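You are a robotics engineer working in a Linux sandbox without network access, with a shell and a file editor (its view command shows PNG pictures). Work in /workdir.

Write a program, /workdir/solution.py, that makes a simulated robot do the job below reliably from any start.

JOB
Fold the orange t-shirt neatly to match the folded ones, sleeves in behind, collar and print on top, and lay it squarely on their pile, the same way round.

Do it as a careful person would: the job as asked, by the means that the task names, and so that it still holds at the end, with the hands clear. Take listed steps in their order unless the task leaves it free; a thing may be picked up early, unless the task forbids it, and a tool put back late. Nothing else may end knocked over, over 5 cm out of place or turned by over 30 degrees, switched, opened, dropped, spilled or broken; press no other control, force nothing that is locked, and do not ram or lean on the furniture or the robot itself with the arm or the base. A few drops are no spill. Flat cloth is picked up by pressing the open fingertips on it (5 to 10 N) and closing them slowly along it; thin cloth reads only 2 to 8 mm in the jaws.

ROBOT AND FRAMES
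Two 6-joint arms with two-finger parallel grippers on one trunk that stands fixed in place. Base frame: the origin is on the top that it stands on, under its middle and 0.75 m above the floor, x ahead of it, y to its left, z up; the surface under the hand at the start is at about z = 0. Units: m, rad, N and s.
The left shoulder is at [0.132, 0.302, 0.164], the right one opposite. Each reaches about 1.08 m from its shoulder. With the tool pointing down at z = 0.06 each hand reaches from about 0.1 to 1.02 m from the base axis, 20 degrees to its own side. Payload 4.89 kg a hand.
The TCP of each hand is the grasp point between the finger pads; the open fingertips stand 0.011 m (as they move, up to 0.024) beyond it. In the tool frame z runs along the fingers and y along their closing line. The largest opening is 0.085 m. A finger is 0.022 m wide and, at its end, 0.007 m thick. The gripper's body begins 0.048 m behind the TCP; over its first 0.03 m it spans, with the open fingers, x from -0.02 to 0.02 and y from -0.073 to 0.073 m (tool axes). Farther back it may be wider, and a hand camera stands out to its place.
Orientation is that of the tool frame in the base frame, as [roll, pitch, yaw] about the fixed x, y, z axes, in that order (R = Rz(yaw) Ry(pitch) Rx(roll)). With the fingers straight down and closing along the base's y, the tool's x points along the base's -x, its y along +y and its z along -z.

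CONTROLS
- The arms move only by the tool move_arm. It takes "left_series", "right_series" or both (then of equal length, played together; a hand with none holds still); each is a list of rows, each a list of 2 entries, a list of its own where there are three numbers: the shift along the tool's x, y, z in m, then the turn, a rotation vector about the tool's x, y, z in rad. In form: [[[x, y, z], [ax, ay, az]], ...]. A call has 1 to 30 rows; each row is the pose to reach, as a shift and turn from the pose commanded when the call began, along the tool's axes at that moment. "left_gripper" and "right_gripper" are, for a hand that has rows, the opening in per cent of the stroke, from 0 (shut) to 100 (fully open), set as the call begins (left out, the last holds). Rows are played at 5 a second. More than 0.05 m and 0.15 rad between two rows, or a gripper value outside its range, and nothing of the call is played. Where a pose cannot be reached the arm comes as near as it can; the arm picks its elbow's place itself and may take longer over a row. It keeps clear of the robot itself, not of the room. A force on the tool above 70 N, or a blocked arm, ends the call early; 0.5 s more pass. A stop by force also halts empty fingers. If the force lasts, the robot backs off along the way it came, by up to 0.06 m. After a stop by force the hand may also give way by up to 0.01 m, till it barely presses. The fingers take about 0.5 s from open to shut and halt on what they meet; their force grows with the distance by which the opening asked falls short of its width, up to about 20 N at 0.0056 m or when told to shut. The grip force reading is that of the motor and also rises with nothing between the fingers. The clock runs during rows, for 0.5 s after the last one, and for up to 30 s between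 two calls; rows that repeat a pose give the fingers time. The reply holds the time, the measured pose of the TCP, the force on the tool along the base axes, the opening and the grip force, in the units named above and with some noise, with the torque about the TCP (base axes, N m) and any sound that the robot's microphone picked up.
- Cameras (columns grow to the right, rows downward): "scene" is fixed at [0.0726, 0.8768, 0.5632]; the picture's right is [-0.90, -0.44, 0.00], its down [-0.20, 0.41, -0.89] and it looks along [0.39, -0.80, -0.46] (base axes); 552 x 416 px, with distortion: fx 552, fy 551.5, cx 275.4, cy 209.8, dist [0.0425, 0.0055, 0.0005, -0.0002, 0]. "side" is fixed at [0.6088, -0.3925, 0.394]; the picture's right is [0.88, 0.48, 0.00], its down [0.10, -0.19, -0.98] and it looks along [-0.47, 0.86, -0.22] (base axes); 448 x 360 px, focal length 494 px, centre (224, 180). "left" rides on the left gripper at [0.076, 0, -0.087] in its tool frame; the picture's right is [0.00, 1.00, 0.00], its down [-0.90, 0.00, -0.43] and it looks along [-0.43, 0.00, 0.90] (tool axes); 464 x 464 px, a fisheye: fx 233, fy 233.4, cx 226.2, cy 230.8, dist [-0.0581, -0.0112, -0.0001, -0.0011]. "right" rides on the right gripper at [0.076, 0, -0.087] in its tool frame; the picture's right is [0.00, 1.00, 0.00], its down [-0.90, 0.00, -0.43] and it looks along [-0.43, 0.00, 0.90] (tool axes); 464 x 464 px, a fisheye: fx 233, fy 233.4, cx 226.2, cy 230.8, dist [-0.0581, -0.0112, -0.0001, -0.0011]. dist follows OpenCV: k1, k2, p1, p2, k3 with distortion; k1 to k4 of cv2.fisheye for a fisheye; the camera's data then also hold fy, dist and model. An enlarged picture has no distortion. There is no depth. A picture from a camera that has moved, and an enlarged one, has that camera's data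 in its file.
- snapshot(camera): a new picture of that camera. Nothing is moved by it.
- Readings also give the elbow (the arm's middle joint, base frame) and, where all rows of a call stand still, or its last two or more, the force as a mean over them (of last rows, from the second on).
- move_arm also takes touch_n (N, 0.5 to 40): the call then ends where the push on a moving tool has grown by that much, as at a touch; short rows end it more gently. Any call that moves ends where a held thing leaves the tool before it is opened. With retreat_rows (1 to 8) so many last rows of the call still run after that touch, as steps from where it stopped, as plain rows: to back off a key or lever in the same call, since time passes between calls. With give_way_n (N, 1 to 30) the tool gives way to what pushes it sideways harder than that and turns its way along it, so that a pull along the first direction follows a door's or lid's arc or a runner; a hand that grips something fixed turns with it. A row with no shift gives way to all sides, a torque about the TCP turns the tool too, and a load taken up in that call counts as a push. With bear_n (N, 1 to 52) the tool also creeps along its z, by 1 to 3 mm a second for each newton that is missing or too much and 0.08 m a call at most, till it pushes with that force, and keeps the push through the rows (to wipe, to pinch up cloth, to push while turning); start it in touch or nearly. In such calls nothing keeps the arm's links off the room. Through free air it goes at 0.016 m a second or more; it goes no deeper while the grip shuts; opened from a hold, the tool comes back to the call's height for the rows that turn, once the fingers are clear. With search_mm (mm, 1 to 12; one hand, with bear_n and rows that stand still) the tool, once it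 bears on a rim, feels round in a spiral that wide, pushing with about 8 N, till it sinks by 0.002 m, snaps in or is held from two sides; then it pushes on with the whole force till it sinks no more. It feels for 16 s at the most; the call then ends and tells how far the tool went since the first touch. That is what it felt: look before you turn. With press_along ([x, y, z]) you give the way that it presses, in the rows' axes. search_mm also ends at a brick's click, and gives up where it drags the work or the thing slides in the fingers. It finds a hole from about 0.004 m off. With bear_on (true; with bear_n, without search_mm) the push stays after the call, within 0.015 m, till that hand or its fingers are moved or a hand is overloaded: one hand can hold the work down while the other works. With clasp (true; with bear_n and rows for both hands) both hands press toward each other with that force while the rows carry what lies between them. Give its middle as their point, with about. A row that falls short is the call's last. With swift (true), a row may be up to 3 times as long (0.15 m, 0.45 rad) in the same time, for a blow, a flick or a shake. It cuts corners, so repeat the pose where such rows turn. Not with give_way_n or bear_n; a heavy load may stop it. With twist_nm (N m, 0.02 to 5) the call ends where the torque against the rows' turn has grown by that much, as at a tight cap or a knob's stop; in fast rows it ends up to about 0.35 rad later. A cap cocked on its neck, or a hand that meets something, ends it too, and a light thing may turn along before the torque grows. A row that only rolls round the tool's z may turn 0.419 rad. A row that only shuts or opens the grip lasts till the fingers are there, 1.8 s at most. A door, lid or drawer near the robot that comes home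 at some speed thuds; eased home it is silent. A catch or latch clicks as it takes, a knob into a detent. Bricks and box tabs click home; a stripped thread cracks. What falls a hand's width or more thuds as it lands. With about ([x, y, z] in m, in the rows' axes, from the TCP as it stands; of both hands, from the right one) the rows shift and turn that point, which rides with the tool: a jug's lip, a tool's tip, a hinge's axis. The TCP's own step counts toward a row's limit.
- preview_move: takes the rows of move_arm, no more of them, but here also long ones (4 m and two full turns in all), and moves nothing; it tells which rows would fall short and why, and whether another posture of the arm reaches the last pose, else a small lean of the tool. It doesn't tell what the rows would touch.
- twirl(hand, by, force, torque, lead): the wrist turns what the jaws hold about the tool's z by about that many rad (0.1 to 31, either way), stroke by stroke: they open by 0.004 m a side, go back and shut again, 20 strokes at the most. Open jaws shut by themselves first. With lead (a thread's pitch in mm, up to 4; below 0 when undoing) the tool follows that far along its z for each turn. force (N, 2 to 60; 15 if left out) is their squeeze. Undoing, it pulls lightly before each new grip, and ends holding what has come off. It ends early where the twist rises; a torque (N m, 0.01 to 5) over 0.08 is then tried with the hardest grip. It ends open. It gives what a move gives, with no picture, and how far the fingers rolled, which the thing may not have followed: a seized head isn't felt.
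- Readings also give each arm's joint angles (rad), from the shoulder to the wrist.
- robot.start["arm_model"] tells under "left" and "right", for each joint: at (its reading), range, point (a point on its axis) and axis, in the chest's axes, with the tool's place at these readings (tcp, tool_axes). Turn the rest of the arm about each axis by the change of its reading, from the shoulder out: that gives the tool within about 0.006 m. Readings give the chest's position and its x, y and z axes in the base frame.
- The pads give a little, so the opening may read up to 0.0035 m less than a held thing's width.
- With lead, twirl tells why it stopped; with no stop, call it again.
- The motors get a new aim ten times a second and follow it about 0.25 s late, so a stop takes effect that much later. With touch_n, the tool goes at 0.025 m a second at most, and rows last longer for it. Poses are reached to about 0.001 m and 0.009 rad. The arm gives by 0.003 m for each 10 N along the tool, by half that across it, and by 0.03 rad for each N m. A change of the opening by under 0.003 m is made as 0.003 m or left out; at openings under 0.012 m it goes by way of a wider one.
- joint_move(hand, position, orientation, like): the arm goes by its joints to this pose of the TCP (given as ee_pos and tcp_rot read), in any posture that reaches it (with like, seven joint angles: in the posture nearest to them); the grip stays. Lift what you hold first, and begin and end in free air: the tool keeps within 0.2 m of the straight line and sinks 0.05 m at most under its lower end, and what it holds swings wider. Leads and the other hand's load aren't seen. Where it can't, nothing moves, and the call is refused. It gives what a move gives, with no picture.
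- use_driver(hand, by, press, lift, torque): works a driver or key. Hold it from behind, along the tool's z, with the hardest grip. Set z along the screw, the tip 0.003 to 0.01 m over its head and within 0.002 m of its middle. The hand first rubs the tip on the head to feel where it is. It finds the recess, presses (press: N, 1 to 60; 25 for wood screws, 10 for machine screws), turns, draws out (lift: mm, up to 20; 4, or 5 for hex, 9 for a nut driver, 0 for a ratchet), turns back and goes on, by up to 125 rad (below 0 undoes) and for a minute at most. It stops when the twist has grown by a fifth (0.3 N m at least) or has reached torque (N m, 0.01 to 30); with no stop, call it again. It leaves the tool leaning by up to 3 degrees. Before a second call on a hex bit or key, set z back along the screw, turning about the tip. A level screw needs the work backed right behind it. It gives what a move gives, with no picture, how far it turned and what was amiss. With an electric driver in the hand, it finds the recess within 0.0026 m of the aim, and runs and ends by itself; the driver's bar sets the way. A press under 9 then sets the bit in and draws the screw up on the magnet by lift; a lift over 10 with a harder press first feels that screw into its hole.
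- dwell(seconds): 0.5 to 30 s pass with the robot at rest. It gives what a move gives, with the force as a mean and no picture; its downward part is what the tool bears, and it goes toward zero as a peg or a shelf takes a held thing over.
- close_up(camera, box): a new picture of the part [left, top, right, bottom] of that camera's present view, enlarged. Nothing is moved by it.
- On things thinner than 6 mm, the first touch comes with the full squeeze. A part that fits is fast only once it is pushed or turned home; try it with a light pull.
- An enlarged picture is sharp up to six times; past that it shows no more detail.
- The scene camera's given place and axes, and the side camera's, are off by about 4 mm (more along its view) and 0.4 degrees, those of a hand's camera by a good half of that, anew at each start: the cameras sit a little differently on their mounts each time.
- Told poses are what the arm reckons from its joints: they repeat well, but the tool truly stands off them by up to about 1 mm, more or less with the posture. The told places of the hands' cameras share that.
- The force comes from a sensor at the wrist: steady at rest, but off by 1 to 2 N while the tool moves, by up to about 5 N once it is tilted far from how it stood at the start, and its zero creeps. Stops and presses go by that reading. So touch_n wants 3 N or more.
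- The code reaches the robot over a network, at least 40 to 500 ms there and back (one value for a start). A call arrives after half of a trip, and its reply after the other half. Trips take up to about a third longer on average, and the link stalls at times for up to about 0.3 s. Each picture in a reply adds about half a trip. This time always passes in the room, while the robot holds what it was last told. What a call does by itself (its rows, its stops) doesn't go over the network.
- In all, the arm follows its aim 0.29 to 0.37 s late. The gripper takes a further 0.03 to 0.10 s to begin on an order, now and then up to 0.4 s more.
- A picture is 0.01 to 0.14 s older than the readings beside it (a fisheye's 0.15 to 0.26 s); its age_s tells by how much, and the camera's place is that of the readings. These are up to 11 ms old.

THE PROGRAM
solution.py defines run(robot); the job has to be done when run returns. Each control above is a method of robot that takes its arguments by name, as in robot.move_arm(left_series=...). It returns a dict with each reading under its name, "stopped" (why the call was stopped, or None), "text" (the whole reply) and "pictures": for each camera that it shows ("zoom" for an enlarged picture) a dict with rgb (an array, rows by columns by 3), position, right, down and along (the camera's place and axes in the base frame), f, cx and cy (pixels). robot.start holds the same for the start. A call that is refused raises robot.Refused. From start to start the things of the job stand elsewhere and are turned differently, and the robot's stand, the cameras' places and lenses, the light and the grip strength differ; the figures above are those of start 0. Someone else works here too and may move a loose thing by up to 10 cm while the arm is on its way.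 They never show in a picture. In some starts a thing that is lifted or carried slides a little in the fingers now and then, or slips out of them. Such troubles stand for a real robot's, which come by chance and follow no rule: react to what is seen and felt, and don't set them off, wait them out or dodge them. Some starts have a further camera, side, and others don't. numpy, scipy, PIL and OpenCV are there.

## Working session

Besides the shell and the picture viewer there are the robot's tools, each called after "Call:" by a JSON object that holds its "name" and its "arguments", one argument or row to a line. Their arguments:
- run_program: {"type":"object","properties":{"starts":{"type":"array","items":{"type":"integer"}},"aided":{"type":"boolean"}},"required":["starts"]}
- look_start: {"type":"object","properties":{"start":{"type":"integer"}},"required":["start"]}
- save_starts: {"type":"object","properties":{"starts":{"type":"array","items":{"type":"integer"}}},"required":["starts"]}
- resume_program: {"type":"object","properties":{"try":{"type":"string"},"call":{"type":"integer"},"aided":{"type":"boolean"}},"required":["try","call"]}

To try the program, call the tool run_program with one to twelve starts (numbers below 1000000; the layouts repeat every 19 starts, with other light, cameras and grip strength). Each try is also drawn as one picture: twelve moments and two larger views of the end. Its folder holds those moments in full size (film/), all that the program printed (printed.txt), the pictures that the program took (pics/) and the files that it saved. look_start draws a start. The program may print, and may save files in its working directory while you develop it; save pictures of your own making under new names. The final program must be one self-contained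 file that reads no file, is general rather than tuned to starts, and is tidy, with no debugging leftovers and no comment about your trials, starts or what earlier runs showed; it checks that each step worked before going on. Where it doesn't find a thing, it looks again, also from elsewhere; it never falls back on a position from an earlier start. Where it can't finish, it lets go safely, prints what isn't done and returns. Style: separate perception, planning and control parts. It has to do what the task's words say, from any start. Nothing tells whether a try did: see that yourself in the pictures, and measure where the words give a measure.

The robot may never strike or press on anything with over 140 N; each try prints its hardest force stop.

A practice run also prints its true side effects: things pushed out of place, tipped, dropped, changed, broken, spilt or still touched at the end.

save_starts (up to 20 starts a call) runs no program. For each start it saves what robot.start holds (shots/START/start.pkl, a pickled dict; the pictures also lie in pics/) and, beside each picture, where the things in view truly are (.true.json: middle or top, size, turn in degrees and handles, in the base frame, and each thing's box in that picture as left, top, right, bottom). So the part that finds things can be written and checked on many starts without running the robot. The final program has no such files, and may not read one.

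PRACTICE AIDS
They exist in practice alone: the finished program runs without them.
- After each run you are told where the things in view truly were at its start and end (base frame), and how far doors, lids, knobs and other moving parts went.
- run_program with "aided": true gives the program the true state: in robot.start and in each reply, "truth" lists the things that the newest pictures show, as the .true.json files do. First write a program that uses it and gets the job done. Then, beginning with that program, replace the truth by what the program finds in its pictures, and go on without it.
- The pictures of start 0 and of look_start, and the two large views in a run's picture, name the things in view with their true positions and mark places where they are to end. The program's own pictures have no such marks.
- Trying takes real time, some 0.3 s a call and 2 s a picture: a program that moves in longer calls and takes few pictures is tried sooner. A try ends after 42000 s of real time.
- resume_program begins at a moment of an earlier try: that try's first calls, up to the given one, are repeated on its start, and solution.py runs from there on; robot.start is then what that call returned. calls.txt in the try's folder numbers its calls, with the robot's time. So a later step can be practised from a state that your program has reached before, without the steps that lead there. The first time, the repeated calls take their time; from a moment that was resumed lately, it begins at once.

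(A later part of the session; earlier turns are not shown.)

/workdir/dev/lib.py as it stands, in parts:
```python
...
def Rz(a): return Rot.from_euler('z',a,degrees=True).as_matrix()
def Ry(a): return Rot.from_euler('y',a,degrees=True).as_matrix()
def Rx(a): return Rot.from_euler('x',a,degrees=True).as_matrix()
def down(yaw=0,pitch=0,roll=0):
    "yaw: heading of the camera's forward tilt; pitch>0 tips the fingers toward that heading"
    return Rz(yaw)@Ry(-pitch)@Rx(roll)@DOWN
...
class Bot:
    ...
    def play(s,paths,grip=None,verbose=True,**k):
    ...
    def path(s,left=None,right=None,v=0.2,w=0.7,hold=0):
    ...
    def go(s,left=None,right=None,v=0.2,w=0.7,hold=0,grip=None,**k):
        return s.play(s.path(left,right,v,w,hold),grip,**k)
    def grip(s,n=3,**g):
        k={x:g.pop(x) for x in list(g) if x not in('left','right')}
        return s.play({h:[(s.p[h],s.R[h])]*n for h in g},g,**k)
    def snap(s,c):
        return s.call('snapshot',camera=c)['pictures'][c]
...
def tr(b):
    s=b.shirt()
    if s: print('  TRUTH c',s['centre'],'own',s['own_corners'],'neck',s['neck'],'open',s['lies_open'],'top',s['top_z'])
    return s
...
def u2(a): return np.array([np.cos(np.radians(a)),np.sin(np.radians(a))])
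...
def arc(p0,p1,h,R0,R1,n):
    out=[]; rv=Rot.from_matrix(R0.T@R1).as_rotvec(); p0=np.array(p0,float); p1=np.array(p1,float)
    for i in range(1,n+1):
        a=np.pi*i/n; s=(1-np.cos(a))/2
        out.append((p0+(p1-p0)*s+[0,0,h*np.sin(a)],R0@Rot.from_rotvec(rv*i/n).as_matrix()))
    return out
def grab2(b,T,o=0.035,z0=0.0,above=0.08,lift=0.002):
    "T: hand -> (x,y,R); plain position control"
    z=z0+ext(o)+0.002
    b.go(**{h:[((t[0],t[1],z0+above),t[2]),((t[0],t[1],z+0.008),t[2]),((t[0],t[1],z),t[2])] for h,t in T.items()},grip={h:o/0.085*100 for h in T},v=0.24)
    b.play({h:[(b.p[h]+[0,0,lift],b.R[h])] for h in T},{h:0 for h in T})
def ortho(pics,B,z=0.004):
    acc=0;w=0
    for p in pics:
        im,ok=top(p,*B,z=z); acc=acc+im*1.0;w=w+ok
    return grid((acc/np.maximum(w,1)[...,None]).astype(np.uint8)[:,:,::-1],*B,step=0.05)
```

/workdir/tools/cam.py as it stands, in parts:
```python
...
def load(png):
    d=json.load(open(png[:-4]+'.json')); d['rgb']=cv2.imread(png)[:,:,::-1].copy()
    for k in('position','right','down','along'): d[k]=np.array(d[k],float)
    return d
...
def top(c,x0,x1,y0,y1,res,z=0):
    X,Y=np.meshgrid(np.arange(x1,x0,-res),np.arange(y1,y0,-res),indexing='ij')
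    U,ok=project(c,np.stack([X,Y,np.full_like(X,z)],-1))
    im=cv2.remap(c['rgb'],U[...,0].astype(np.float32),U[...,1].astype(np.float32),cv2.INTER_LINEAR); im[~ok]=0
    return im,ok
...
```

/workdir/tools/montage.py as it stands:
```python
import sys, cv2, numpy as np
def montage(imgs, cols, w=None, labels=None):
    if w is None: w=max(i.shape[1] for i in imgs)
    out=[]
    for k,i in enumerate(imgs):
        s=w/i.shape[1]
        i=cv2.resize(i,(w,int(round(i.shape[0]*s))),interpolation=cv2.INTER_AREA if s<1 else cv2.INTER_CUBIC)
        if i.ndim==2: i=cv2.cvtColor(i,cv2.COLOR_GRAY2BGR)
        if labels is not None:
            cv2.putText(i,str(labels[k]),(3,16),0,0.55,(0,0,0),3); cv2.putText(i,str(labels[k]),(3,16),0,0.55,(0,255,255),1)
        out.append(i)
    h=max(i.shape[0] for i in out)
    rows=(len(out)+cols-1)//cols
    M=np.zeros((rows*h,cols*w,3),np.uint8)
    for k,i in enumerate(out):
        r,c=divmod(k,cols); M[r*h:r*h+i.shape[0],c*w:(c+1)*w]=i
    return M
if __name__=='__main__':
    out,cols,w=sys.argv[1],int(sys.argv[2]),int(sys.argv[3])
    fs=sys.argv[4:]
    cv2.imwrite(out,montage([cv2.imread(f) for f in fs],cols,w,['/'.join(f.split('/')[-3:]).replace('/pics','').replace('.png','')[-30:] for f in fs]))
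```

```bash
cd /workdir; python3 tools/montage.py viz/a.png 3 560 runs/005_start{0,4,17}/pics/008_right.png runs/005_start{0,4,17}/pics/009_zoom.png shots/12/pics/000_{right,scene,side}.png; cat runs/005_start4/printed.txt | head -20
```

```text
Mon Dec 28 06:24:30 2026
#1 t=1.9 (2s) l [0.35, 0.4495, 0.4997] o=0.0852 F=[0.1, 0.1, -0.5] r [0.2993, -0.0003, 0.5497] o=0.0852 F=[-0.2, -0.6, -1.0] 
#2 t=5.2 (4s) l [0.4504, 0.3004, 0.4001] o=0.0852 F=[-0.1, 1.1, -0.3] r [0.28, -0.0994, 0.5497] o=0.0852 F=[0.0, -1.0, 1.3] 
#6 t=10.2 (5s) l [0.3496, 0.4501, 0.4998] o=0.0852 F=[0.4, -0.5, -0.2] r [0.0998, -0.1204, 0.6] o=0.0852 F=[-0.3, -1.5, 1.5] 
{'name': 'orange t-shirt', 'centre': [0.344, 0.172, 0.034], 'corners': [[0.262, 0.15, 0.008], [0.339, 0.068, 0.01], [0.435, 0.213, 0.007], [0.352, 0.289, 0.003]], 'top_z': 0.113, 'own_corners': [[0.401, 0.116, 0.001], [0.345, 0.16, 0.001], [0.379, 0.275, 0.001], [0.335, 0.091, 0.001]], 'lies_open': 0.18, 'neck': [0.298, 0.24, 0.01]}
{'name': 'window handle', 'centre': [0.414, -0.334, 0.377], 'handles': [[0.408, -0.329, 0.338]], 'moves': 'turns', 'axis': [-0.71, 0.71, 0.0], 'pivot': [0.438, -0.359, 0.418], 'now': 0.0, 'shut_open': [0.0, 90.0]}
Mon Dec 28 06:24:52 2026
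```

View /workdir/viz/a.png

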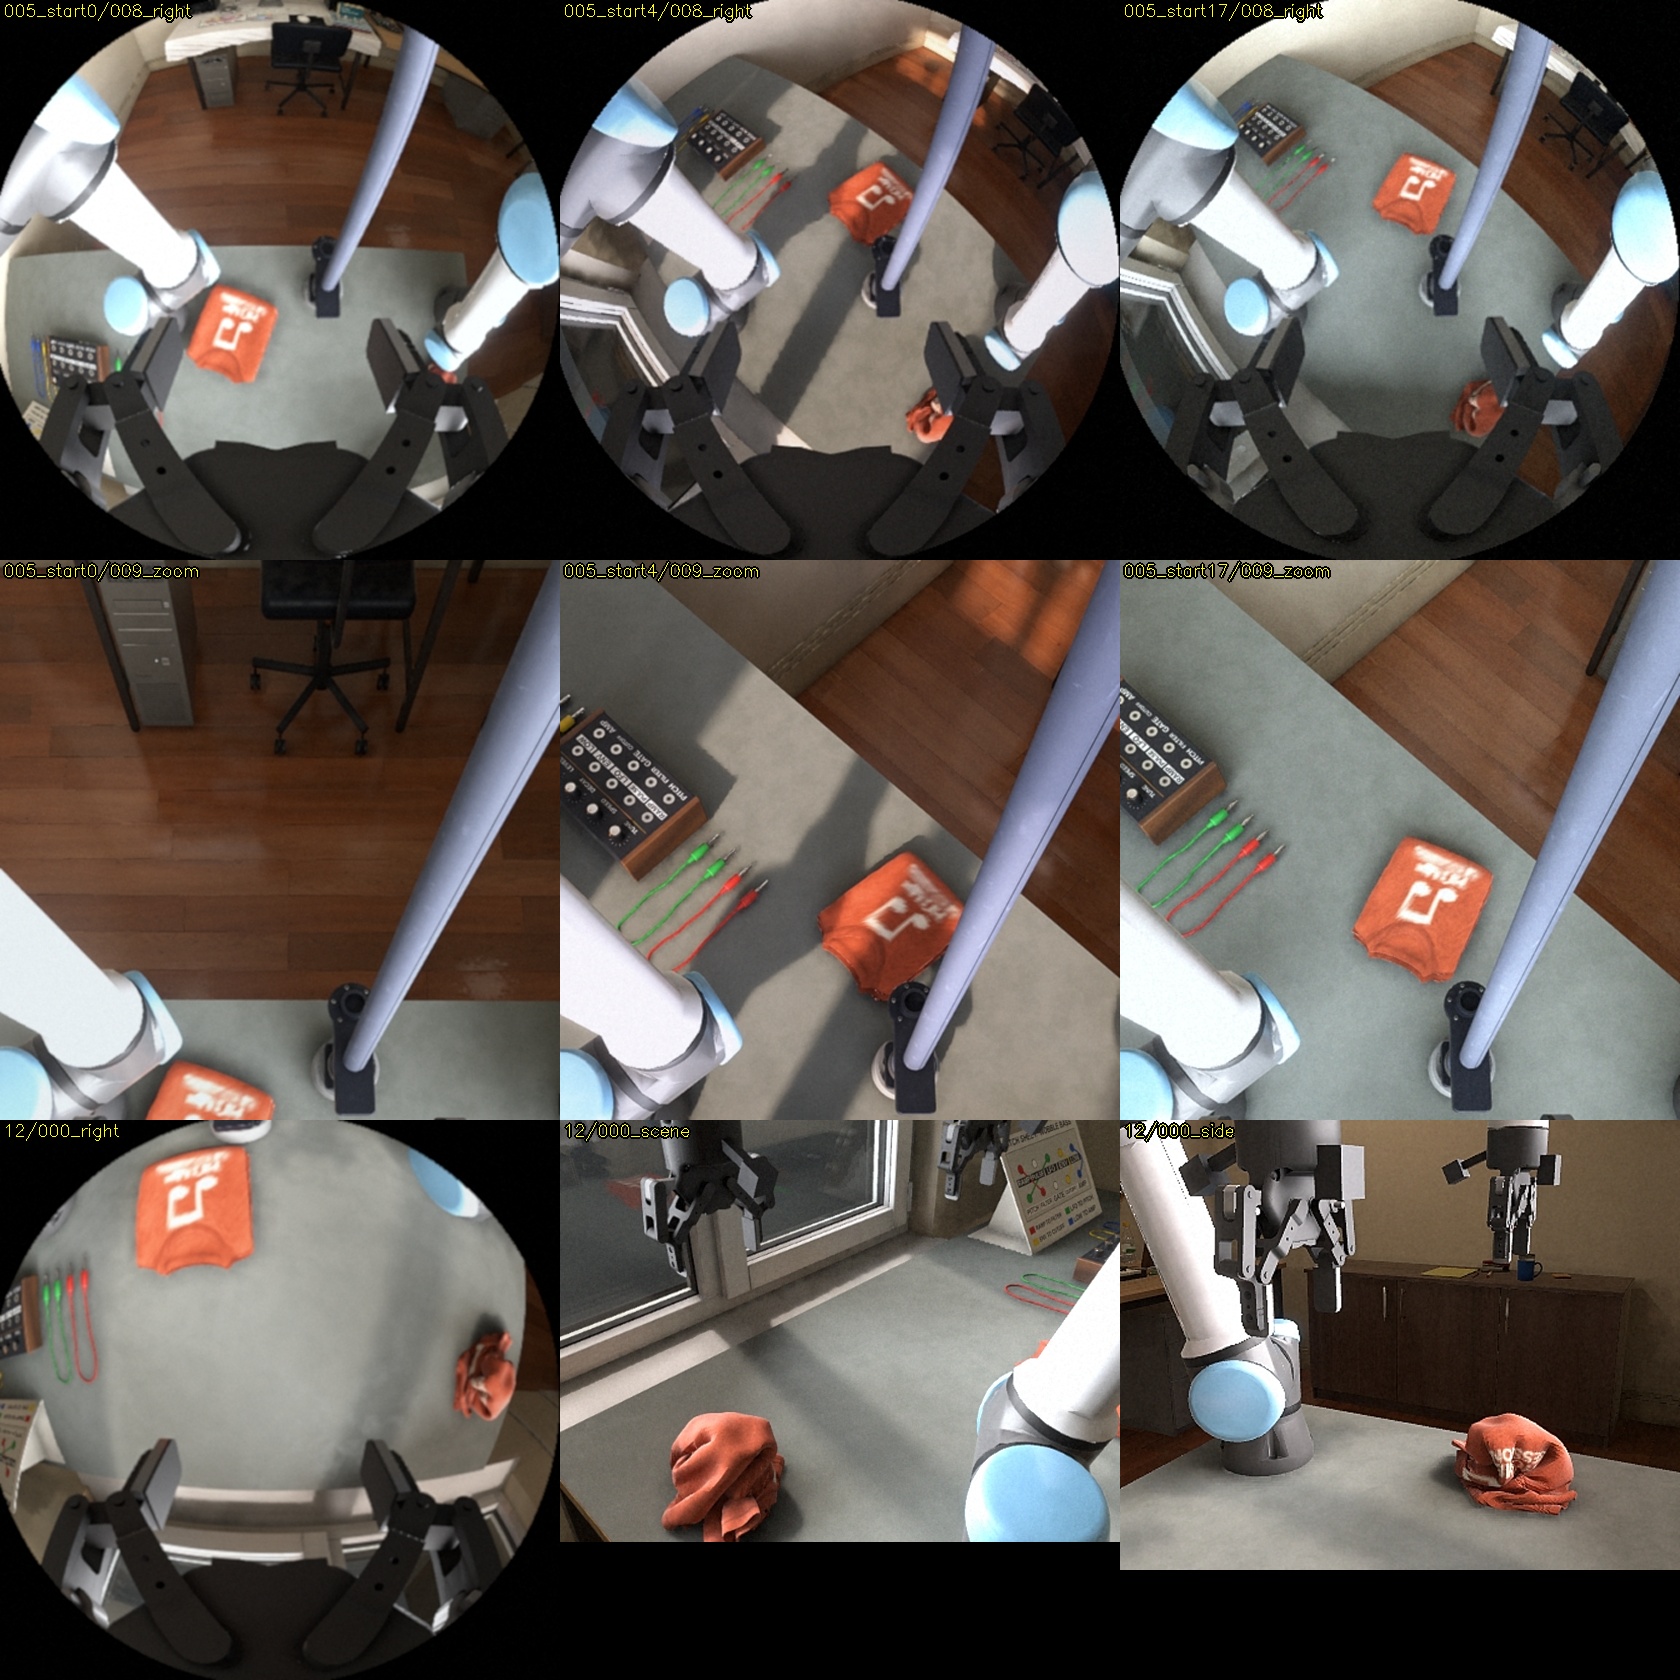

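```bash
cd /workdir; cat runs/009_start38/solution.py; cat runs/009_start38/calls.txt | cut -c1-150; ls runs/009_start38 runs/009_start38/pics | tr '\n' ' '; cat runs/010_start38/calls.txt | cut -c1-110 | tail -32
```

```text
import sys
sys.path.insert(0,'/workdir/dev')
from lib import *
@logged
def run(robot):
    b=Bot(robot); b.snap('right'); s=tr(b)
    H=sorted(s['own_corners'][:2],key=lambda p:-p[1]); hl,hr=np.array(H)
    grab(b,{'left':(hl[0]+0.008,hl[1]-0.018,down(0)),'right':(hr[0]+0.008,hr[1]+0.018,down(0))},above=0.12)
    b.snap('left'); b.snap('right')
    w=np.linalg.norm(hl-hr)/2-0.018; yc=0.08
    def both(pts,**k): return b.go(left=[(x,yc+w,z) for x,z in pts],right=[(x,yc-w,z) for x,z in pts],v=0.24,**k)
    both([(0.40,0.12),(0.50,0.42),(0.56,0.54)],hold=2); b.snap('scene'); b.snap('side'); b.snap('right'); tr(b)
    both([(0.60,0.50),(0.58,0.44),(0.22,0.06),(0.18,0.032)]); tr(b)
    b.go(left=[(0.16,yc+w,0.035),(0.15,yc+w,0.08),(0.2,yc+w,0.2),(0.35,0.42,0.3)],right=[(0.16,yc-w,0.035),(0.15,yc-w,0.08),(0.2,yc-w,0.2),(0.40,yc,0.38)],grip={'left':45,'right':45},v=0.24)
    b.grip(n=1,right=100)
    b.snap('right'); tr(b)
    b.go(right=[((0.5,yc,0.33),down(0,-15))],v=0.24)
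    b.zoom('right',[126,100,326,300]);b.zoom('right',[200,80,370,250]);b.zoom('right',[80,80,250,250])
    b.go(right=[((0.4,yc,0.38),down(0))],v=0.24)
1 2.7 s move_arm
2 5.9 s move_arm
3 11.6 s move_arm
4 15.6 s move_arm
5 15.7 s snapshot
6 18.8 s move_arm
7 18.8 s snapshot
8 18.9 s snapshot
9 20.2 s move_arm
10 22.1 s move_arm
11 25.1 s move_arm
12 25.1 s snapshot
13 26.0 s move_arm
14 26.9 s move_arm
15 27.8 s move_arm
16 28.6 s move_arm
17 28.7 s snapshot
18 28.8 s snapshot
19 28.8 s snapshot
20 33.1 s move_arm
21 37.2 s move_arm
22 38.2 s move_arm
23 38.3 s snapshot
24 41.2 s move_arm
25 42.4 s move_arm
26 48.1 s move_arm
27 48.1 s snapshot
28 48.2 s snapshot
29 51.9 s move_arm
30 52.0 s snapshot
31 52.1 s snapshot
32 52.2 s snapshot
33 56.2 s move_arm
34 57.7 s move_arm
35 59.2 s move_arm
36 59.2 s snapshot
37 61.9 s move_arm
38 62.0 s close_up
39 62.1 s close_up
40 62.2 s close_up
41 63.5 s move_arm
runs/009_start38: calls.txt film film.png log.txt pics printed.txt solution.py  runs/009_start38/pics: 030_right.json 030_right.png 035_left.json 035_left.png 036_right.json 036_right.png 038_scene.json 038_scene.png 039_side.json 039_side.png 040_right.json 040_right.png 045_right.json 045_right.png 047_zoom.json 047_zoom.png 048_zoom.json 048_zoom.png 049_zoom.json 049_zoom.png 40 62.2 s close_up
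41 63.5 s move_arm
42 66.3 s move_arm
43 69.1 s move_arm
44 70.1 s move_arm
45 70.2 s snapshot
46 70.2 s snapshot
47 70.3 s snapshot
48 73.0 s move_arm
49 73.1 s snapshot
50 73.2 s snapshot
51 73.3 s snapshot
52 74.3 s move_arm
53 77.0 s move_arm
54 78.3 s move_arm
55 78.4 s snapshot
56 78.5 s snapshot
57 80.6 s move_arm
58 81.8 s move_arm
59 83.3 s move_arm
60 83.3 s snapshot
61 83.4 s snapshot
62 83.5 s snapshot
63 86.2 s move_arm
64 86.3 s snapshot
65 86.4 s snapshot
66 86.4 s snapshot
67 87.7 s move_arm
68 90.4 s move_arm
69 91.9 s move_arm
70 91.9 s snapshot
71 92.0 s snapshot
```

```bash
cd /workdir; cat runs/008_start38/solution.py; python3 - <<'E'
import sys,glob,cv2
sys.path.insert(0,'dev')
from lib import *
ims=[];lab=[]
for s in (0,19,38,5,24,43,12,31,13,32,16,35):
    fs=sorted(glob.glob('runs/008_start%d/pics/*.png'%s))
    print(s,[f.split('/')[-1][:-4] for f in fs])
E
```

```text
import sys
sys.path.insert(0,'/workdir/dev')
from lib import *
V={0:(-90,0,0.085),19:(-105,1,0.085),38:(-75,2,0.085),5:(-90,1,0.075),24:(-105,0,0.095),43:(-120,2,0.075),12:(-90,2,0.095),31:(-60,0,0.085),13:(-105,2,0.085),32:(-90,0,0.065),16:(-75,1,0.085),35:(-120,0,0.085)}
def run(robot):
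    print(time.ctime())
    b=Bot(robot); s=tr(b); c=np.array(s['centre']); rel,mode,zg=V[startno()]
    d=np.array(s['neck'])-c; nd=np.degrees(np.arctan2(d[1],d[0]))%360
    drag=nd+rel      # world direction, at the grasp, that is to become the drag direction
    y0=drag-90 if startno()%2==0 else drag-45; y1=y0-drag   # drag toward +x
    b.go(left=[((c[0],c[1],0.2),down(y0)),((c[0],c[1],zg),down(y0))],right=[((0.4,-0.25,0.35),down(0))]*2,v=0.24)
    b.play({'left':[(b.p['left']+[0,0,0.0005*i],b.R['left']) for i in (1,2,3,4)]},{'left':0})
    b.go(left=[((c[0],c[1],0.2),down(y0)),((0.28,0.2,0.36),down(y1)),((0.27,0.18,0.29),down(y1)),((0.55,0.18,0.06),down(y1))],v=0.24)
    b.go(left=[(0.55,0.18,0.062),(0.55,0.18,0.064),(0.55,0.18,0.2),((0.42,0.18,0.3),down(0))],grip={'left':100},v=0.24)
    b.snap('left'); s=tr(b)
    A,B=np.array(s['own_corners'][2]),np.array(s['own_corners'][3])
    if A[1]<B[1]: A,B=B,A
    m=np.array(s['centre']); 
    def inw(P): v=(m-P)[:2]; return P[:2]+0.018*v/np.linalg.norm(v)
    a,bb=inw(A),inw(B)
    if np.linalg.norm(a-bb)<0.13: print('too near'); return
    b.go(left=[((a[0],a[1],0.15),down(-90))],right=[((bb[0],bb[1],0.15),down(90))],v=0.24)
    b.snap('left'); b.snap('right')
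    pinch2(b,{'left':(*a,-90),'right':(*bb,90)},o=0.05,mode=mode,near=0.006 if mode==2 else 0.012)
    b.go(left=[(a[0],a[1]+0.02,0.15),(0.33,0.33,0.5)],right=[(bb[0],bb[1]-0.02,0.15),(0.33,0.0,0.5)],v=0.24)
    tr(b); b.snap('scene')
    for i in range(8):
        r=b.go(left=[b.p['left']+[0,0.0125,0]],right=[b.p['right']-[0,0.0125,0]],v=0.24)
        if r['right_force'][1]-r['left_force'][1]>4: break
    s=tr(b); b.snap('scene'); b.snap('left'); b.snap('right')
    yl,yr=b.p['left'][1]-0.005,b.p['right'][1]+0.005
    b.go(left=[(0.22,yl,0.5),(0.22,yl,0.42),(0.60,yl,0.05),(0.63,yl,0.03)],right=[(0.22,yr,0.5),(0.22,yr,0.42),(0.60,yr,0.05),(0.63,yr,0.03)],v=0.24)
    tr(b)
    b.go(left=[(0.63,yl,0.032),(0.63,yl,0.034),(0.63,yl,0.15),((0.5,0.5,0.35),down(0))],right=[(0.63,yr,0.032),(0.63,yr,0.034),(0.63,yr,0.15),((0.47,0.16,0.4),down(0))],grip={'left':70,'right':70},v=0.24)
    b.grip(n=1,right=100)
    b.snap('right'); b.zoom('right',[76,20,376,320]); tr(b)
    print(time.ctime())
0 ['000_left', '000_right', '000_scene', '000_side', '007_left', '010_left', '011_right', '017_scene', '019_scene', '020_left', '021_right', '027_right', '028_zoom']
19 ['000_left', '000_right', '000_scene', '000_side', '007_left', '010_left', '011_right', '017_scene', '020_scene', '021_left', '022_right', '028_right', '029_zoom']
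38 ['000_left', '000_right', '000_scene', '000_side', '007_left', '010_left', '011_right', '016_scene', '021_scene', '022_left', '023_right', '028_right', '029_zoom']
5 ['000_left', '000_right', '000_scene', '000_side', '007_left']
24 ['000_left', '000_right', '000_scene', '000_side', '007_left', '010_left', '011_right', '017_scene', '019_scene', '020_left', '021_right', '027_right', '028_zoom']
43 ['000_left', '000_right', '000_scene', '000_side', '007_left', '010_left', '011_right', '016_scene', '018_scene', '019_left', '020_right', '025_right', '026_zoom']
12 ['000_left', '000_right', '000_scene', '000_side', '007_left', '010_left', '011_right', '016_scene', '019_scene', '020_left', '021_right', '026_right', '027_zoom']
31 ['000_left', '000_right', '000_scene', '000_side', '007_left', '010_left', '011_right', '017_scene', '027_scene', '028_left', '029_right', '034_right', '035_zoom']
13 ['000_left', '000_right', '000_scene', '000_side', '007_left', '010_left', '011_right', '016_scene', '018_scene', '019_left', '020_right', '025_right', '026_zoom']
32 ['000_left', '000_right', '000_scene', '000_side', '007_left']
16 ['000_left', '000_right', '000_scene', '000_side', '007_left', '010_left', '011_right', '017_scene', '024_scene', '025_left', '026_right', '032_right', '033_zoom']
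35 ['000_left', '000_right', '000_scene', '000_side', '007_left', '009_left', '010_right', '017_scene', '019_scene', '020_left', '021_right', '026_right', '027_zoom']
```

```bash
cd /workdir; cat > dev/arm.py <<'E'
import numpy as np
SIDE={'left':1,'right':-1}
def skeleton(hand,p,R):
    "capsules (a,b,r,name) of an arm whose TCP is at p,R; None if unreachable"
    s=SIDE[hand]; B=np.array([0.06,0.42*s,0.164]); z=R[:,2]; W=p-0.242*z
    d=np.hypot(*(W-B)[:2])
    if d<0.15: return None
    phi=np.arctan2(W[1]-B[1],W[0]-B[0])+s*np.arcsin(0.134/d)
    u=np.array([np.cos(phi),np.sin(phi),0]); n=s*np.array([u[1],-u[0],0]); up=np.array([0,0,1.])
    zu,zz=z@u,z[2]; a=(-zz*u+zu*up)/max(np.hypot(zu,zz),1e-6)
    W2=W-0.1*a; r,h=(W2-B)@u,W2[2]-B[2]; L=np.hypot(r,h)
    if L>0.425+0.392-0.005 or L<0.13: return None
    el=np.arctan2(h,r)+np.arccos((0.425**2+L*L-0.392**2)/(2*0.425*L))
    E=B+0.425*(np.cos(el)*u+np.sin(el)*up); K=W2-0.134*n
    C=[(B-0.164*up,B+0.02*up,0.07,'base'),(B,B+0.15*n,0.06,'shoulder'),(B+0.138*n,E+0.138*n,0.052,'upper'),
       (E+0.15*n,E+0.0*n,0.06,'elbow'),(E+0.007*n,K+0.007*n,0.042,'fore'),(K-0.01*n,W2,0.042,'w1'),(W2-0.015*a,W,0.042,'w2'),
       (W-0.015*z,p-0.10*z,0.042,'w3'),(p-0.07*z-0.03*R[:,1],p-0.07*z+0.03*R[:,1],0.03,'grip'),(p-0.04*z,p,0.02,'fing'),
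       (p+R@[0.04,0,-0.11],p+R@[0.076,0,-0.095],0.025,'cam')]
    return C,dict(phi=phi,el=el,E=E,L=L,u=u,n=n,a=a,W=W,W2=W2)
def segdist(a,b,c,d):
    t=np.linspace(0,1,12)[:,None]; P=a+(b-a)*t; v=d-c
    k=np.clip((P-c)@v/max(v@v,1e-9),0,1)[:,None]
    return np.linalg.norm(P-c-k*v,axis=1).min()
POLE=[(np.array([0,0,0.]),np.array([0,0,1.2]),0.025,'pole'),(np.array([0,0,0.]),np.array([0,0,0.05]),0.05,'foot'),(np.array([0.03,0,0.08]),np.array([-0.06,0,0.08]),0.03,'brk')]
def gap(A,B):
    return min((segdist(a,b,c,d)-r-q,n,m) for a,b,r,n in A for c,d,q,m in B)
def clear(poses):
    S={}
    for h,(p,R) in poses.items():
        k=skeleton(h,np.array(p,float),R)
        if k is None: return (-1,h,'reach')
        S[h]=k[0]
    g=[]
    for h,C in S.items():
        g.append(gap(C[2:],POLE)+(h,)); g.append(gap(C[5:],C[:3])+(h,))
    if len(S)==2: g.append(gap(S['left'],S['right'])+('both',))
    return min(g)
E
python3 - <<'E'
import sys,pickle
sys.path.insert(0,'/workdir/dev')
from lib import *
from arm import *
for i in (0,4,7):
    s=pickle.load(open('shots/%d/start.pkl'%i,'rb'))
    for h in SIDE:
        R=Rot.from_euler('xyz',s[h+'_tcp_rot']).as_matrix()
        C,k=skeleton(h,np.array(s[h+'_ee_pos']),R)
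        print(np.round(k['E']+0.138*k['n'],3),s[h+'_elbow'],round(k['phi'],3),np.round(s[h+'_joint angles'],2), round(k['el'],3))
D=down(0)
print(clear({'left':((0.48,0.26,0.03),D),'right':((0.19,0.21,0.03),D)}))
print(clear({'left':((0.485,-0.11,0.03),D),'right':((0.185,-0.06,0.03),D)}))
for d in (0.22,0.23,0.24,0.25,0.27): print(d,clear({'left':((0.06+d,0.42,0.03),D)}),clear({'left':((0.06+d,0.42,0.2),D)}))
for t in (0,-15,-25):print(t,clear({'right':((0.48,0.26,0.03),D),'left':((0.185,0.215,0.03),down(0,t))}))
print(clear({'left':((0.57,0.16,0.03),down(-90)),'right':((0.57,0,0.03),down(90))}))
print(clear({'left':((0.17,0.16,0.03),down(-90)),'right':((0.17,0,0.03),down(90))}))
print(clear({'left':((0.17,0.16,0.03),down(90)),'right':((0.17,0,0.03),down(-90))}))
print(down(-90)[:,0],down(0,-15)[:,2],down(0,0,20)[:,2])
E
```

```text
[0.043 0.248 0.576] [-0.026, 0.3589, 0.5759] 0.548 [-0.55 -0.25  0.    1.94  1.69  1.57 -0.55] 1.819
[ 0.008 -0.284  0.586] [0.092, -0.3839, 0.5861] 0.696 [0.7  0.11 0.   1.4  1.51 1.57 0.7 ] 1.459
[0.004 0.225 0.562] [-0.064, 0.337, 0.562] 0.542 [-0.54 -0.36  0.    1.93  1.57  1.57 -0.54] 1.928
[ 0.001 -0.291  0.588] [0.0821, -0.394, 0.5882] 0.67 [0.67 0.08 0.   1.42 1.5  1.57 0.67] 1.491
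[0.064 0.23  0.568] [-0.028, 0.3231, 0.5682] 0.779 [-0.78 -0.31  0.    2.02  1.7   1.57 -0.78] 1.885
[ 0.079 -0.232  0.569] [0.1581, -0.3361, 0.5691] 0.65 [0.65 0.31 0.   1.38 1.69 1.57 0.65] 1.263
(np.float64(0.010636547598745445), 'shoulder', 'cam', 'both')
(np.float64(0.05393117092916974), 'cam', 'brk', 'right')
0.22 (np.float64(0.0033305491390066), 'w1', 'base', 'left') (np.float64(0.06223223072758804), 'elbow', 'pole', 'left')
0.23 (np.float64(0.01173732295978816), 'w1', 'base', 'left') (np.float64(0.07179848573278685), 'elbow', 'pole', 'left')
0.24 (np.float64(0.020574324593021137), 'w1', 'base', 'left') (np.float64(0.08010389547409338), 'elbow', 'pole', 'left')
0.25 (np.float64(0.029727395561108483), 'w1', 'base', 'left') (np.float64(0.08743446918625158), 'elbow', 'pole', 'left')
0.27 (np.float64(0.048677567451902576), 'w1', 'base', 'left') (np.float64(0.10002795835846831), 'elbow', 'pole', 'left')
0 (np.float64(0.020668185546238893), 'w1', 'base', 'left')
-15 (np.float64(0.05611802768429641), 'cam', 'shoulder', 'left')
-25 (np.float64(0.0342365274654975), 'w3', 'w2', 'both')
(np.float64(0.07599999999999998), 'w2', 'w2', 'both')
(np.float64(0.05180339887498951), 'grip', 'brk', 'right')
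(np.float64(-0.041999999999999996), 'cam', 'cam', 'both')
[-2.22044605e-16  1.00000000e+00  0.00000000e+00] [-0.25881905  0.         -0.96592583] [ 0.          0.34202014 -0.93969262]
```

```bash
cd /workdir; cat >> dev/lib.py <<'E'
def orange(rgb):
    f=cv2.GaussianBlur(rgb.astype(np.float32),(0,0),1)+4
    return (f[...,0]/f[...,1]>1.45)&(f[...,0]/f[...,2]>1.6)
def blob(pic,B,z=0.004,near=None):
    "points of the orange blob nearest to a place"
    im,ok=top(pic,*B,z=z); m=(orange(im)&ok).astype(np.uint8)
    m=cv2.morphologyEx(m,cv2.MORPH_OPEN,np.ones((5,5)))
    cs=[c[:,0] for c in cv2.findContours(m,cv2.RETR_EXTERNAL,cv2.CHAIN_APPROX_NONE)[0] if cv2.contourArea(c)*B[4]**2>0.008]
    cs=[np.stack([B[1]-c[:,1]*B[4],B[3]-c[:,0]*B[4]],1) for c in cs]
    return min(cs,key=lambda c:np.linalg.norm(c.mean(0)-near))
def rect(c,hint):
    (x,y),(w,h),a=cv2.minAreaRect((c*1000).astype(np.float32))
    a=a+90*np.round((hint-a)/90); u=u2(a); v=u2(a+90)
    return np.array([x,y])/1000,a,np.ptp(c@u),np.ptp(c@v)
def savefig(name,pic,B,z=0.004): cv2.imwrite('o_%s.png'%name,ortho([pic],B,z))
E
cat > solution.py <<'E'
import sys
sys.path.insert(0,'/workdir/dev')
from lib import *
@logged
def run(robot):
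    b=Bot(robot); D=down(0); B=(0.10,0.66,-0.14,0.32,0.001)
    def look(name,x=0.42):
        b.go(left=[b.p['left']+[0,0,0.1],((0.45,0.38,0.25),D)],right=[b.p['right']+[0,0,0.1],((x,0.06,0.33),D)],v=0.24)
        b.grip(n=1,right=100)
        p=b.snap('right'); tr(b); savefig(name,p,B); b.snap('side'); return p
    b.go(right=[((0.27,-0.17,0.33),D)],v=0.24); p=b.snap('right'); PB=(-0.05,0.32,-0.4,-0.03,0.001); savefig('pile',p,PB,0.04)
    pc,pa,pl,pw=rect(blob(p,PB,0.04,(0.13,-0.2)),-20); print('pile',pc,pa,pl,pw)
    b.go(left=[((0.25,0.28,0.2),down(0,-12))],right=[(0.42,0.1,0.25)],v=0.24)
    T={'right':(0.485,0.262,D),'left':(0.185,0.215,down(0,-12))}; line=0.168
    grab2(b,T); b.snap('side')
    b.play({h:arc(b.p[h],(t[0],2*line-t[1],0.036),0.8*(t[1]-line),t[2],t[2]@Rx(-25),10) for h,t in T.items()}); b.snap('side')
    b.grip(n=1,left=35,right=35)
    b.go(left=[b.p['left']+[0,-0.02,0.04],b.p['left']+[0.03,0.0,0.1],(0.35,0.3,0.2)],right=[b.p['right']+[0,-0.02,0.04],b.p['right']+[0,-0.05,0.1],(0.45,0.05,0.2)],v=0.24)
    p=look('f2'); c=blob(p,B,0.006,(0.4,0.08)); cc,a,l,w=rect(c,0); print(cc,a,l,w)
    u,v=u2(a),u2(a+90); hem=(c@u).min(); mid=cc@v
    T={}
    for h,s in(('left',1),('right',-1)):
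        y=mid+s*(w/2-0.018); e=(c@u)[abs(c@v-y)<0.004].max()
        T[h]=(*((e-0.008)*u+y*v),down(a-90*s))
    b.go(**{h:[((t[0],t[1],0.15),t[2])] for h,t in T.items()},v=0.24,w=0.74)
    grab2(b,T,o=0.04,z0=0.003); b.snap('left'); b.snap('right'); b.snap('side')
    P={}
    for h,t in T.items():
        q=np.array(t[:2]); q=q+u*(hem+0.002-q@u)
        P[h]=arc(b.p[h],(*q,0.045),0.17,t[2],Rz(a)@Ry(-30)@Rz(-a)@t[2],18)
    b.play(P); b.snap('side'); b.snap('left'); b.snap('right')
    b.grip(n=1,left=40,right=40)
    b.go(**{h:[b.p[h]+[-0.015,0,0.015],b.p[h]+[-0.02,0,0.06],(b.p[h]+[0.08,0,0.14],T[h][2])] for h in T},v=0.24)
    p=look('f3',0.36); c=blob(p,B,0.015,(0.3,0.08)); cc,a,l,w=rect(c,180); print(cc,a,l,w)
    u,v=u2(a),u2(a+90); e=(c@u)[abs(c@v-cc@v)<0.01].max(); g=(e-0.008)*u+(cc@v)*v; Lg=e-0.008-(c@u).min()
    Rg=down(a-90)
    b.go(right=[((*g,0.15),Rg)],v=0.24,w=0.74,grip={'right':60})
    b.go(right=[(*g,0.05)],v=0.24); b.go(right=[(*g,0.015)],v=0.05,touch_n=6); b.snap('right'); b.snap('side')
    b.play({'right':[(b.p['right'],Rg)]},{'right':0},bear_n=6); b.snap('right'); b.snap('side')
    b.go(right=[(*(g-0.05*u),0.12),(*(g-0.16*u),0.24),(*(g-0.18*u),0.34)],v=0.2,hold=2); b.snap('side'); b.snap('right'); b.snap('scene'); tr(b)
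E
cp solution.py dev/e11.py
```

```text
(no output)
```

Call:
{"name": "resume_program", "arguments": {
  "try": "010_start38",
  "call": 56,
  "aided": true
}}

```text
start 38: the program ran to its end; ended at 129 s after 42 calls; force stops 0; side effects: band shirt is still touched; picture: runs/011_start38/film.png
truly, at the start (base frame, m): orange t-shirt middle [0.285, 0.34, 0.034], its own corners (two of the hem, then the upper outer ends) [[0.365, 0.335, 0.001], [0.293, 0.332, 0.001], [0.243, 0.441, 0.001], [0.331, 0.273, 0.001]], the middle of its top edge [0.206, 0.361, 0.01], 18% lying open; window handle middle [0.779, 0.006, 0.377], turned to 0.0 degrees (shut 0.0, open 90.0)
truly, at the end (base frame, m): orange t-shirt middle [0.353, 0.088, 0.208], its own corners (two of the hem, then the upper outer ends) [[0.289, 0.076, 0.26], [0.351, 0.103, 0.318], [0.375, 0.153, 0.173], [0.288, 0.059, 0.16]], the middle of its top edge [0.341, 0.102, 0.299], 14% lying open; window handle middle [0.779, 0.006, 0.377], turned to 0.0 degrees (shut 0.0, open 90.0)
truly, parts that move: window handle turns from 0 (shut) to 90 (open) degrees: 0 at the start, 0 to 0 on the way, 0 at the end
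577 s real
```

```bash
cd /workdir; d=runs/011_start38; cut -c1-230 $d/log.txt; python3 tools/montage.py viz/a.png 4 440 $d/o_*.png $d/pics/*side.png $(ls $d/pics/*right.png | tail -3) $d/pics/*scene.png
```

```text
Mon Dec 28 07:36:48 2026
#1 t=80.6 (4s) r [0.2686, -0.1689, 0.3296] o=0.0852 F=[0.1, 0.1, 0.3] 
pile [ 0.1139315  -0.22484932] -20.556045532226562 0.2179306157381545 0.18235010762279702
#3 t=83.6 (5s) l [0.2504, 0.2802, 0.1998] o=0.0512 F=[0.1, 0.1, 0.3] r [0.4201, 0.0998, 0.2497] o=0.0852 F=[0.1, -0.3, 0.0] 
#4 t=85.9 (13s) l [0.185, 0.2151, 0.0263] o=0.0352 F=[-2.5, 1.1, 6.2] r [0.4865, 0.2619, 0.0272] o=0.0356 F=[-1.0, -0.4, 5.3] 
#5 t=87.3 (32s) r [0.4867, 0.2617, 0.0287] o=0.0036 F=[0.0, -0.3, 5.0] l [0.1852, 0.2153, 0.0275] o=0.0032 F=[-0.7, -1.5, 4.1] 
#7 t=90.9 (79s) r [0.4854, 0.0735, 0.0369] o=0.0036 F=[-0.3, 1.5, 2.6] l [0.1839, 0.122, 0.0359] o=0.0032 F=[-0.1, 0.1, 0.5] 
#9 t=92.1 (23s) l [0.1839, 0.122, 0.0359] o=0.0304 F=[-0.4, 0.7, 0.2] r [0.4854, 0.0735, 0.0369] o=0.0296 F=[-0.1, 2.0, 2.1] 
#10 t=94.3 (32s) l [0.3494, 0.3002, 0.2006] o=0.0304 F=[-0.5, 0.7, -0.1] r [0.4496, 0.0498, 0.2007] o=0.0296 F=[0.0, 1.8, 2.1] 
#11 t=96.4 (5s) l [0.4506, 0.3798, 0.2512] o=0.0304 F=[-0.7, -0.4, 0.5] r [0.4194, 0.0599, 0.3304] o=0.0296 F=[-0.2, 0.2, 0.1] 
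#12 t=97.7 (4s) r [0.4197, 0.06, 0.3307] o=0.0852 F=[0.3, -0.2, 0.2] 
  TRUTH c [0.399, 0.082, 0.008] own [[0.176, 0.055, 0.018], [0.176, 0.112, 0.023], [0.489, 0.123, 0.022], [0.49, 0.099, 0.007]] neck [0.593, 0.095, 0.002] open 0.49 top 0.046
[0.38518713 0.0783365 ] -0.9669265747070312 0.43751574874714994 0.17688198388966317
#15 t=100.7 (8s) l [0.5965, 0.1439, 0.1496] o=0.0304 F=[-0.7, 0.2, 0.5] r [0.577, 0.0034, 0.15] o=0.0852 F=[-0.3, -0.2, 0.3] 
#16 t=102.4 (14s) l [0.5959, 0.1447, 0.0277] o=0.0404 F=[0.1, -0.3, 1.3] r [0.5775, 0.004, 0.0281] o=0.0396 F=[-0.1, 0.1, 2.1] 
#17 t=103.8 (32s) l [0.596, 0.1448, 0.029] o=0.0016 F=[-0.5, -0.4, 1.3] r [0.5771, 0.0039, 0.03] o=0.0028 F=[0.1, -0.1, 1.9] 
#21 t=108.4 (85s) l [0.1684, 0.1537, 0.0489] o=0.0016 F=[0.8, -0.5, -0.6] r [0.1676, 0.0123, 0.0447] o=0.0028 F=[0.4, 0.1, 1.3]  left hand out of reach, approached as far as the arm can: row 18 (row 18: the arm would meet the robo
#25 t=109.9 (25s) l [0.1686, 0.1535, 0.0491] o=0.0344 F=[0.4, -0.5, 0.0] r [0.1678, 0.0121, 0.0444] o=0.0336 F=[-0.4, 0.1, 0.9] 
#26 t=112.6 (29s) l [0.2492, 0.1524, 0.1887] o=0.0344 F=[-0.2, -0.4, 0.2] r [0.2475, 0.012, 0.1851] o=0.0336 F=[0.0, 0.0, 0.2] 
#27 t=116.4 (6s) l [0.4514, 0.3799, 0.2522] o=0.0344 F=[-0.5, -0.5, -0.2] r [0.36, 0.0599, 0.3304] o=0.0336 F=[-0.3, -0.3, 0.2] 
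#28 t=117.7 (3s) r [0.3598, 0.0599, 0.3301] o=0.0852 F=[-0.3, 0.1, 0.4] 
  TRUTH c [0.274, 0.088, 0.015] own [[0.189, 0.064, 0.015], [0.186, 0.11, 0.014], [0.321, 0.17, 0.013], [0.226, 0.046, 0.017]] neck [0.163, 0.109, 0.002] open 0.27 top 0.044
[0.26360037 0.08691033] 178.0250701904297 0.22714086643056333 0.18292575629122712
#31 t=120.8 (5s) r [0.1708, 0.0912, 0.1495] o=0.0512 F=[0.4, -0.6, 0.3] 
#32 t=122.0 (2s) r [0.1711, 0.0904, 0.0491] o=0.0512 F=[-0.1, -0.3, 0.6] 
#33 t=124.0 (28s) r [0.171, 0.0906, 0.0255] o=0.0516 F=[0.2, -0.4, 3.5] stopped in row 4 (right hand): the force on the tool changed by as much as was asked; the commanded pose now lies on the row's line, as far along as the tool 
#36 t=125.7 (33s) r [0.1716, 0.0916, 0.0285] o=0.0032 F=[0.5, -0.3, 9.0] 
#39 t=129.1 (61s) r [0.3505, 0.0851, 0.3358] o=0.0032 F=[0.1, 0.1, -0.3] 
  TRUTH c [0.351, 0.088, 0.208] own [[0.287, 0.074, 0.261], [0.351, 0.103, 0.318], [0.372, 0.153, 0.173], [0.285, 0.058, 0.161]] neck [0.341, 0.102, 0.299] open 0.14 top 0.323
```

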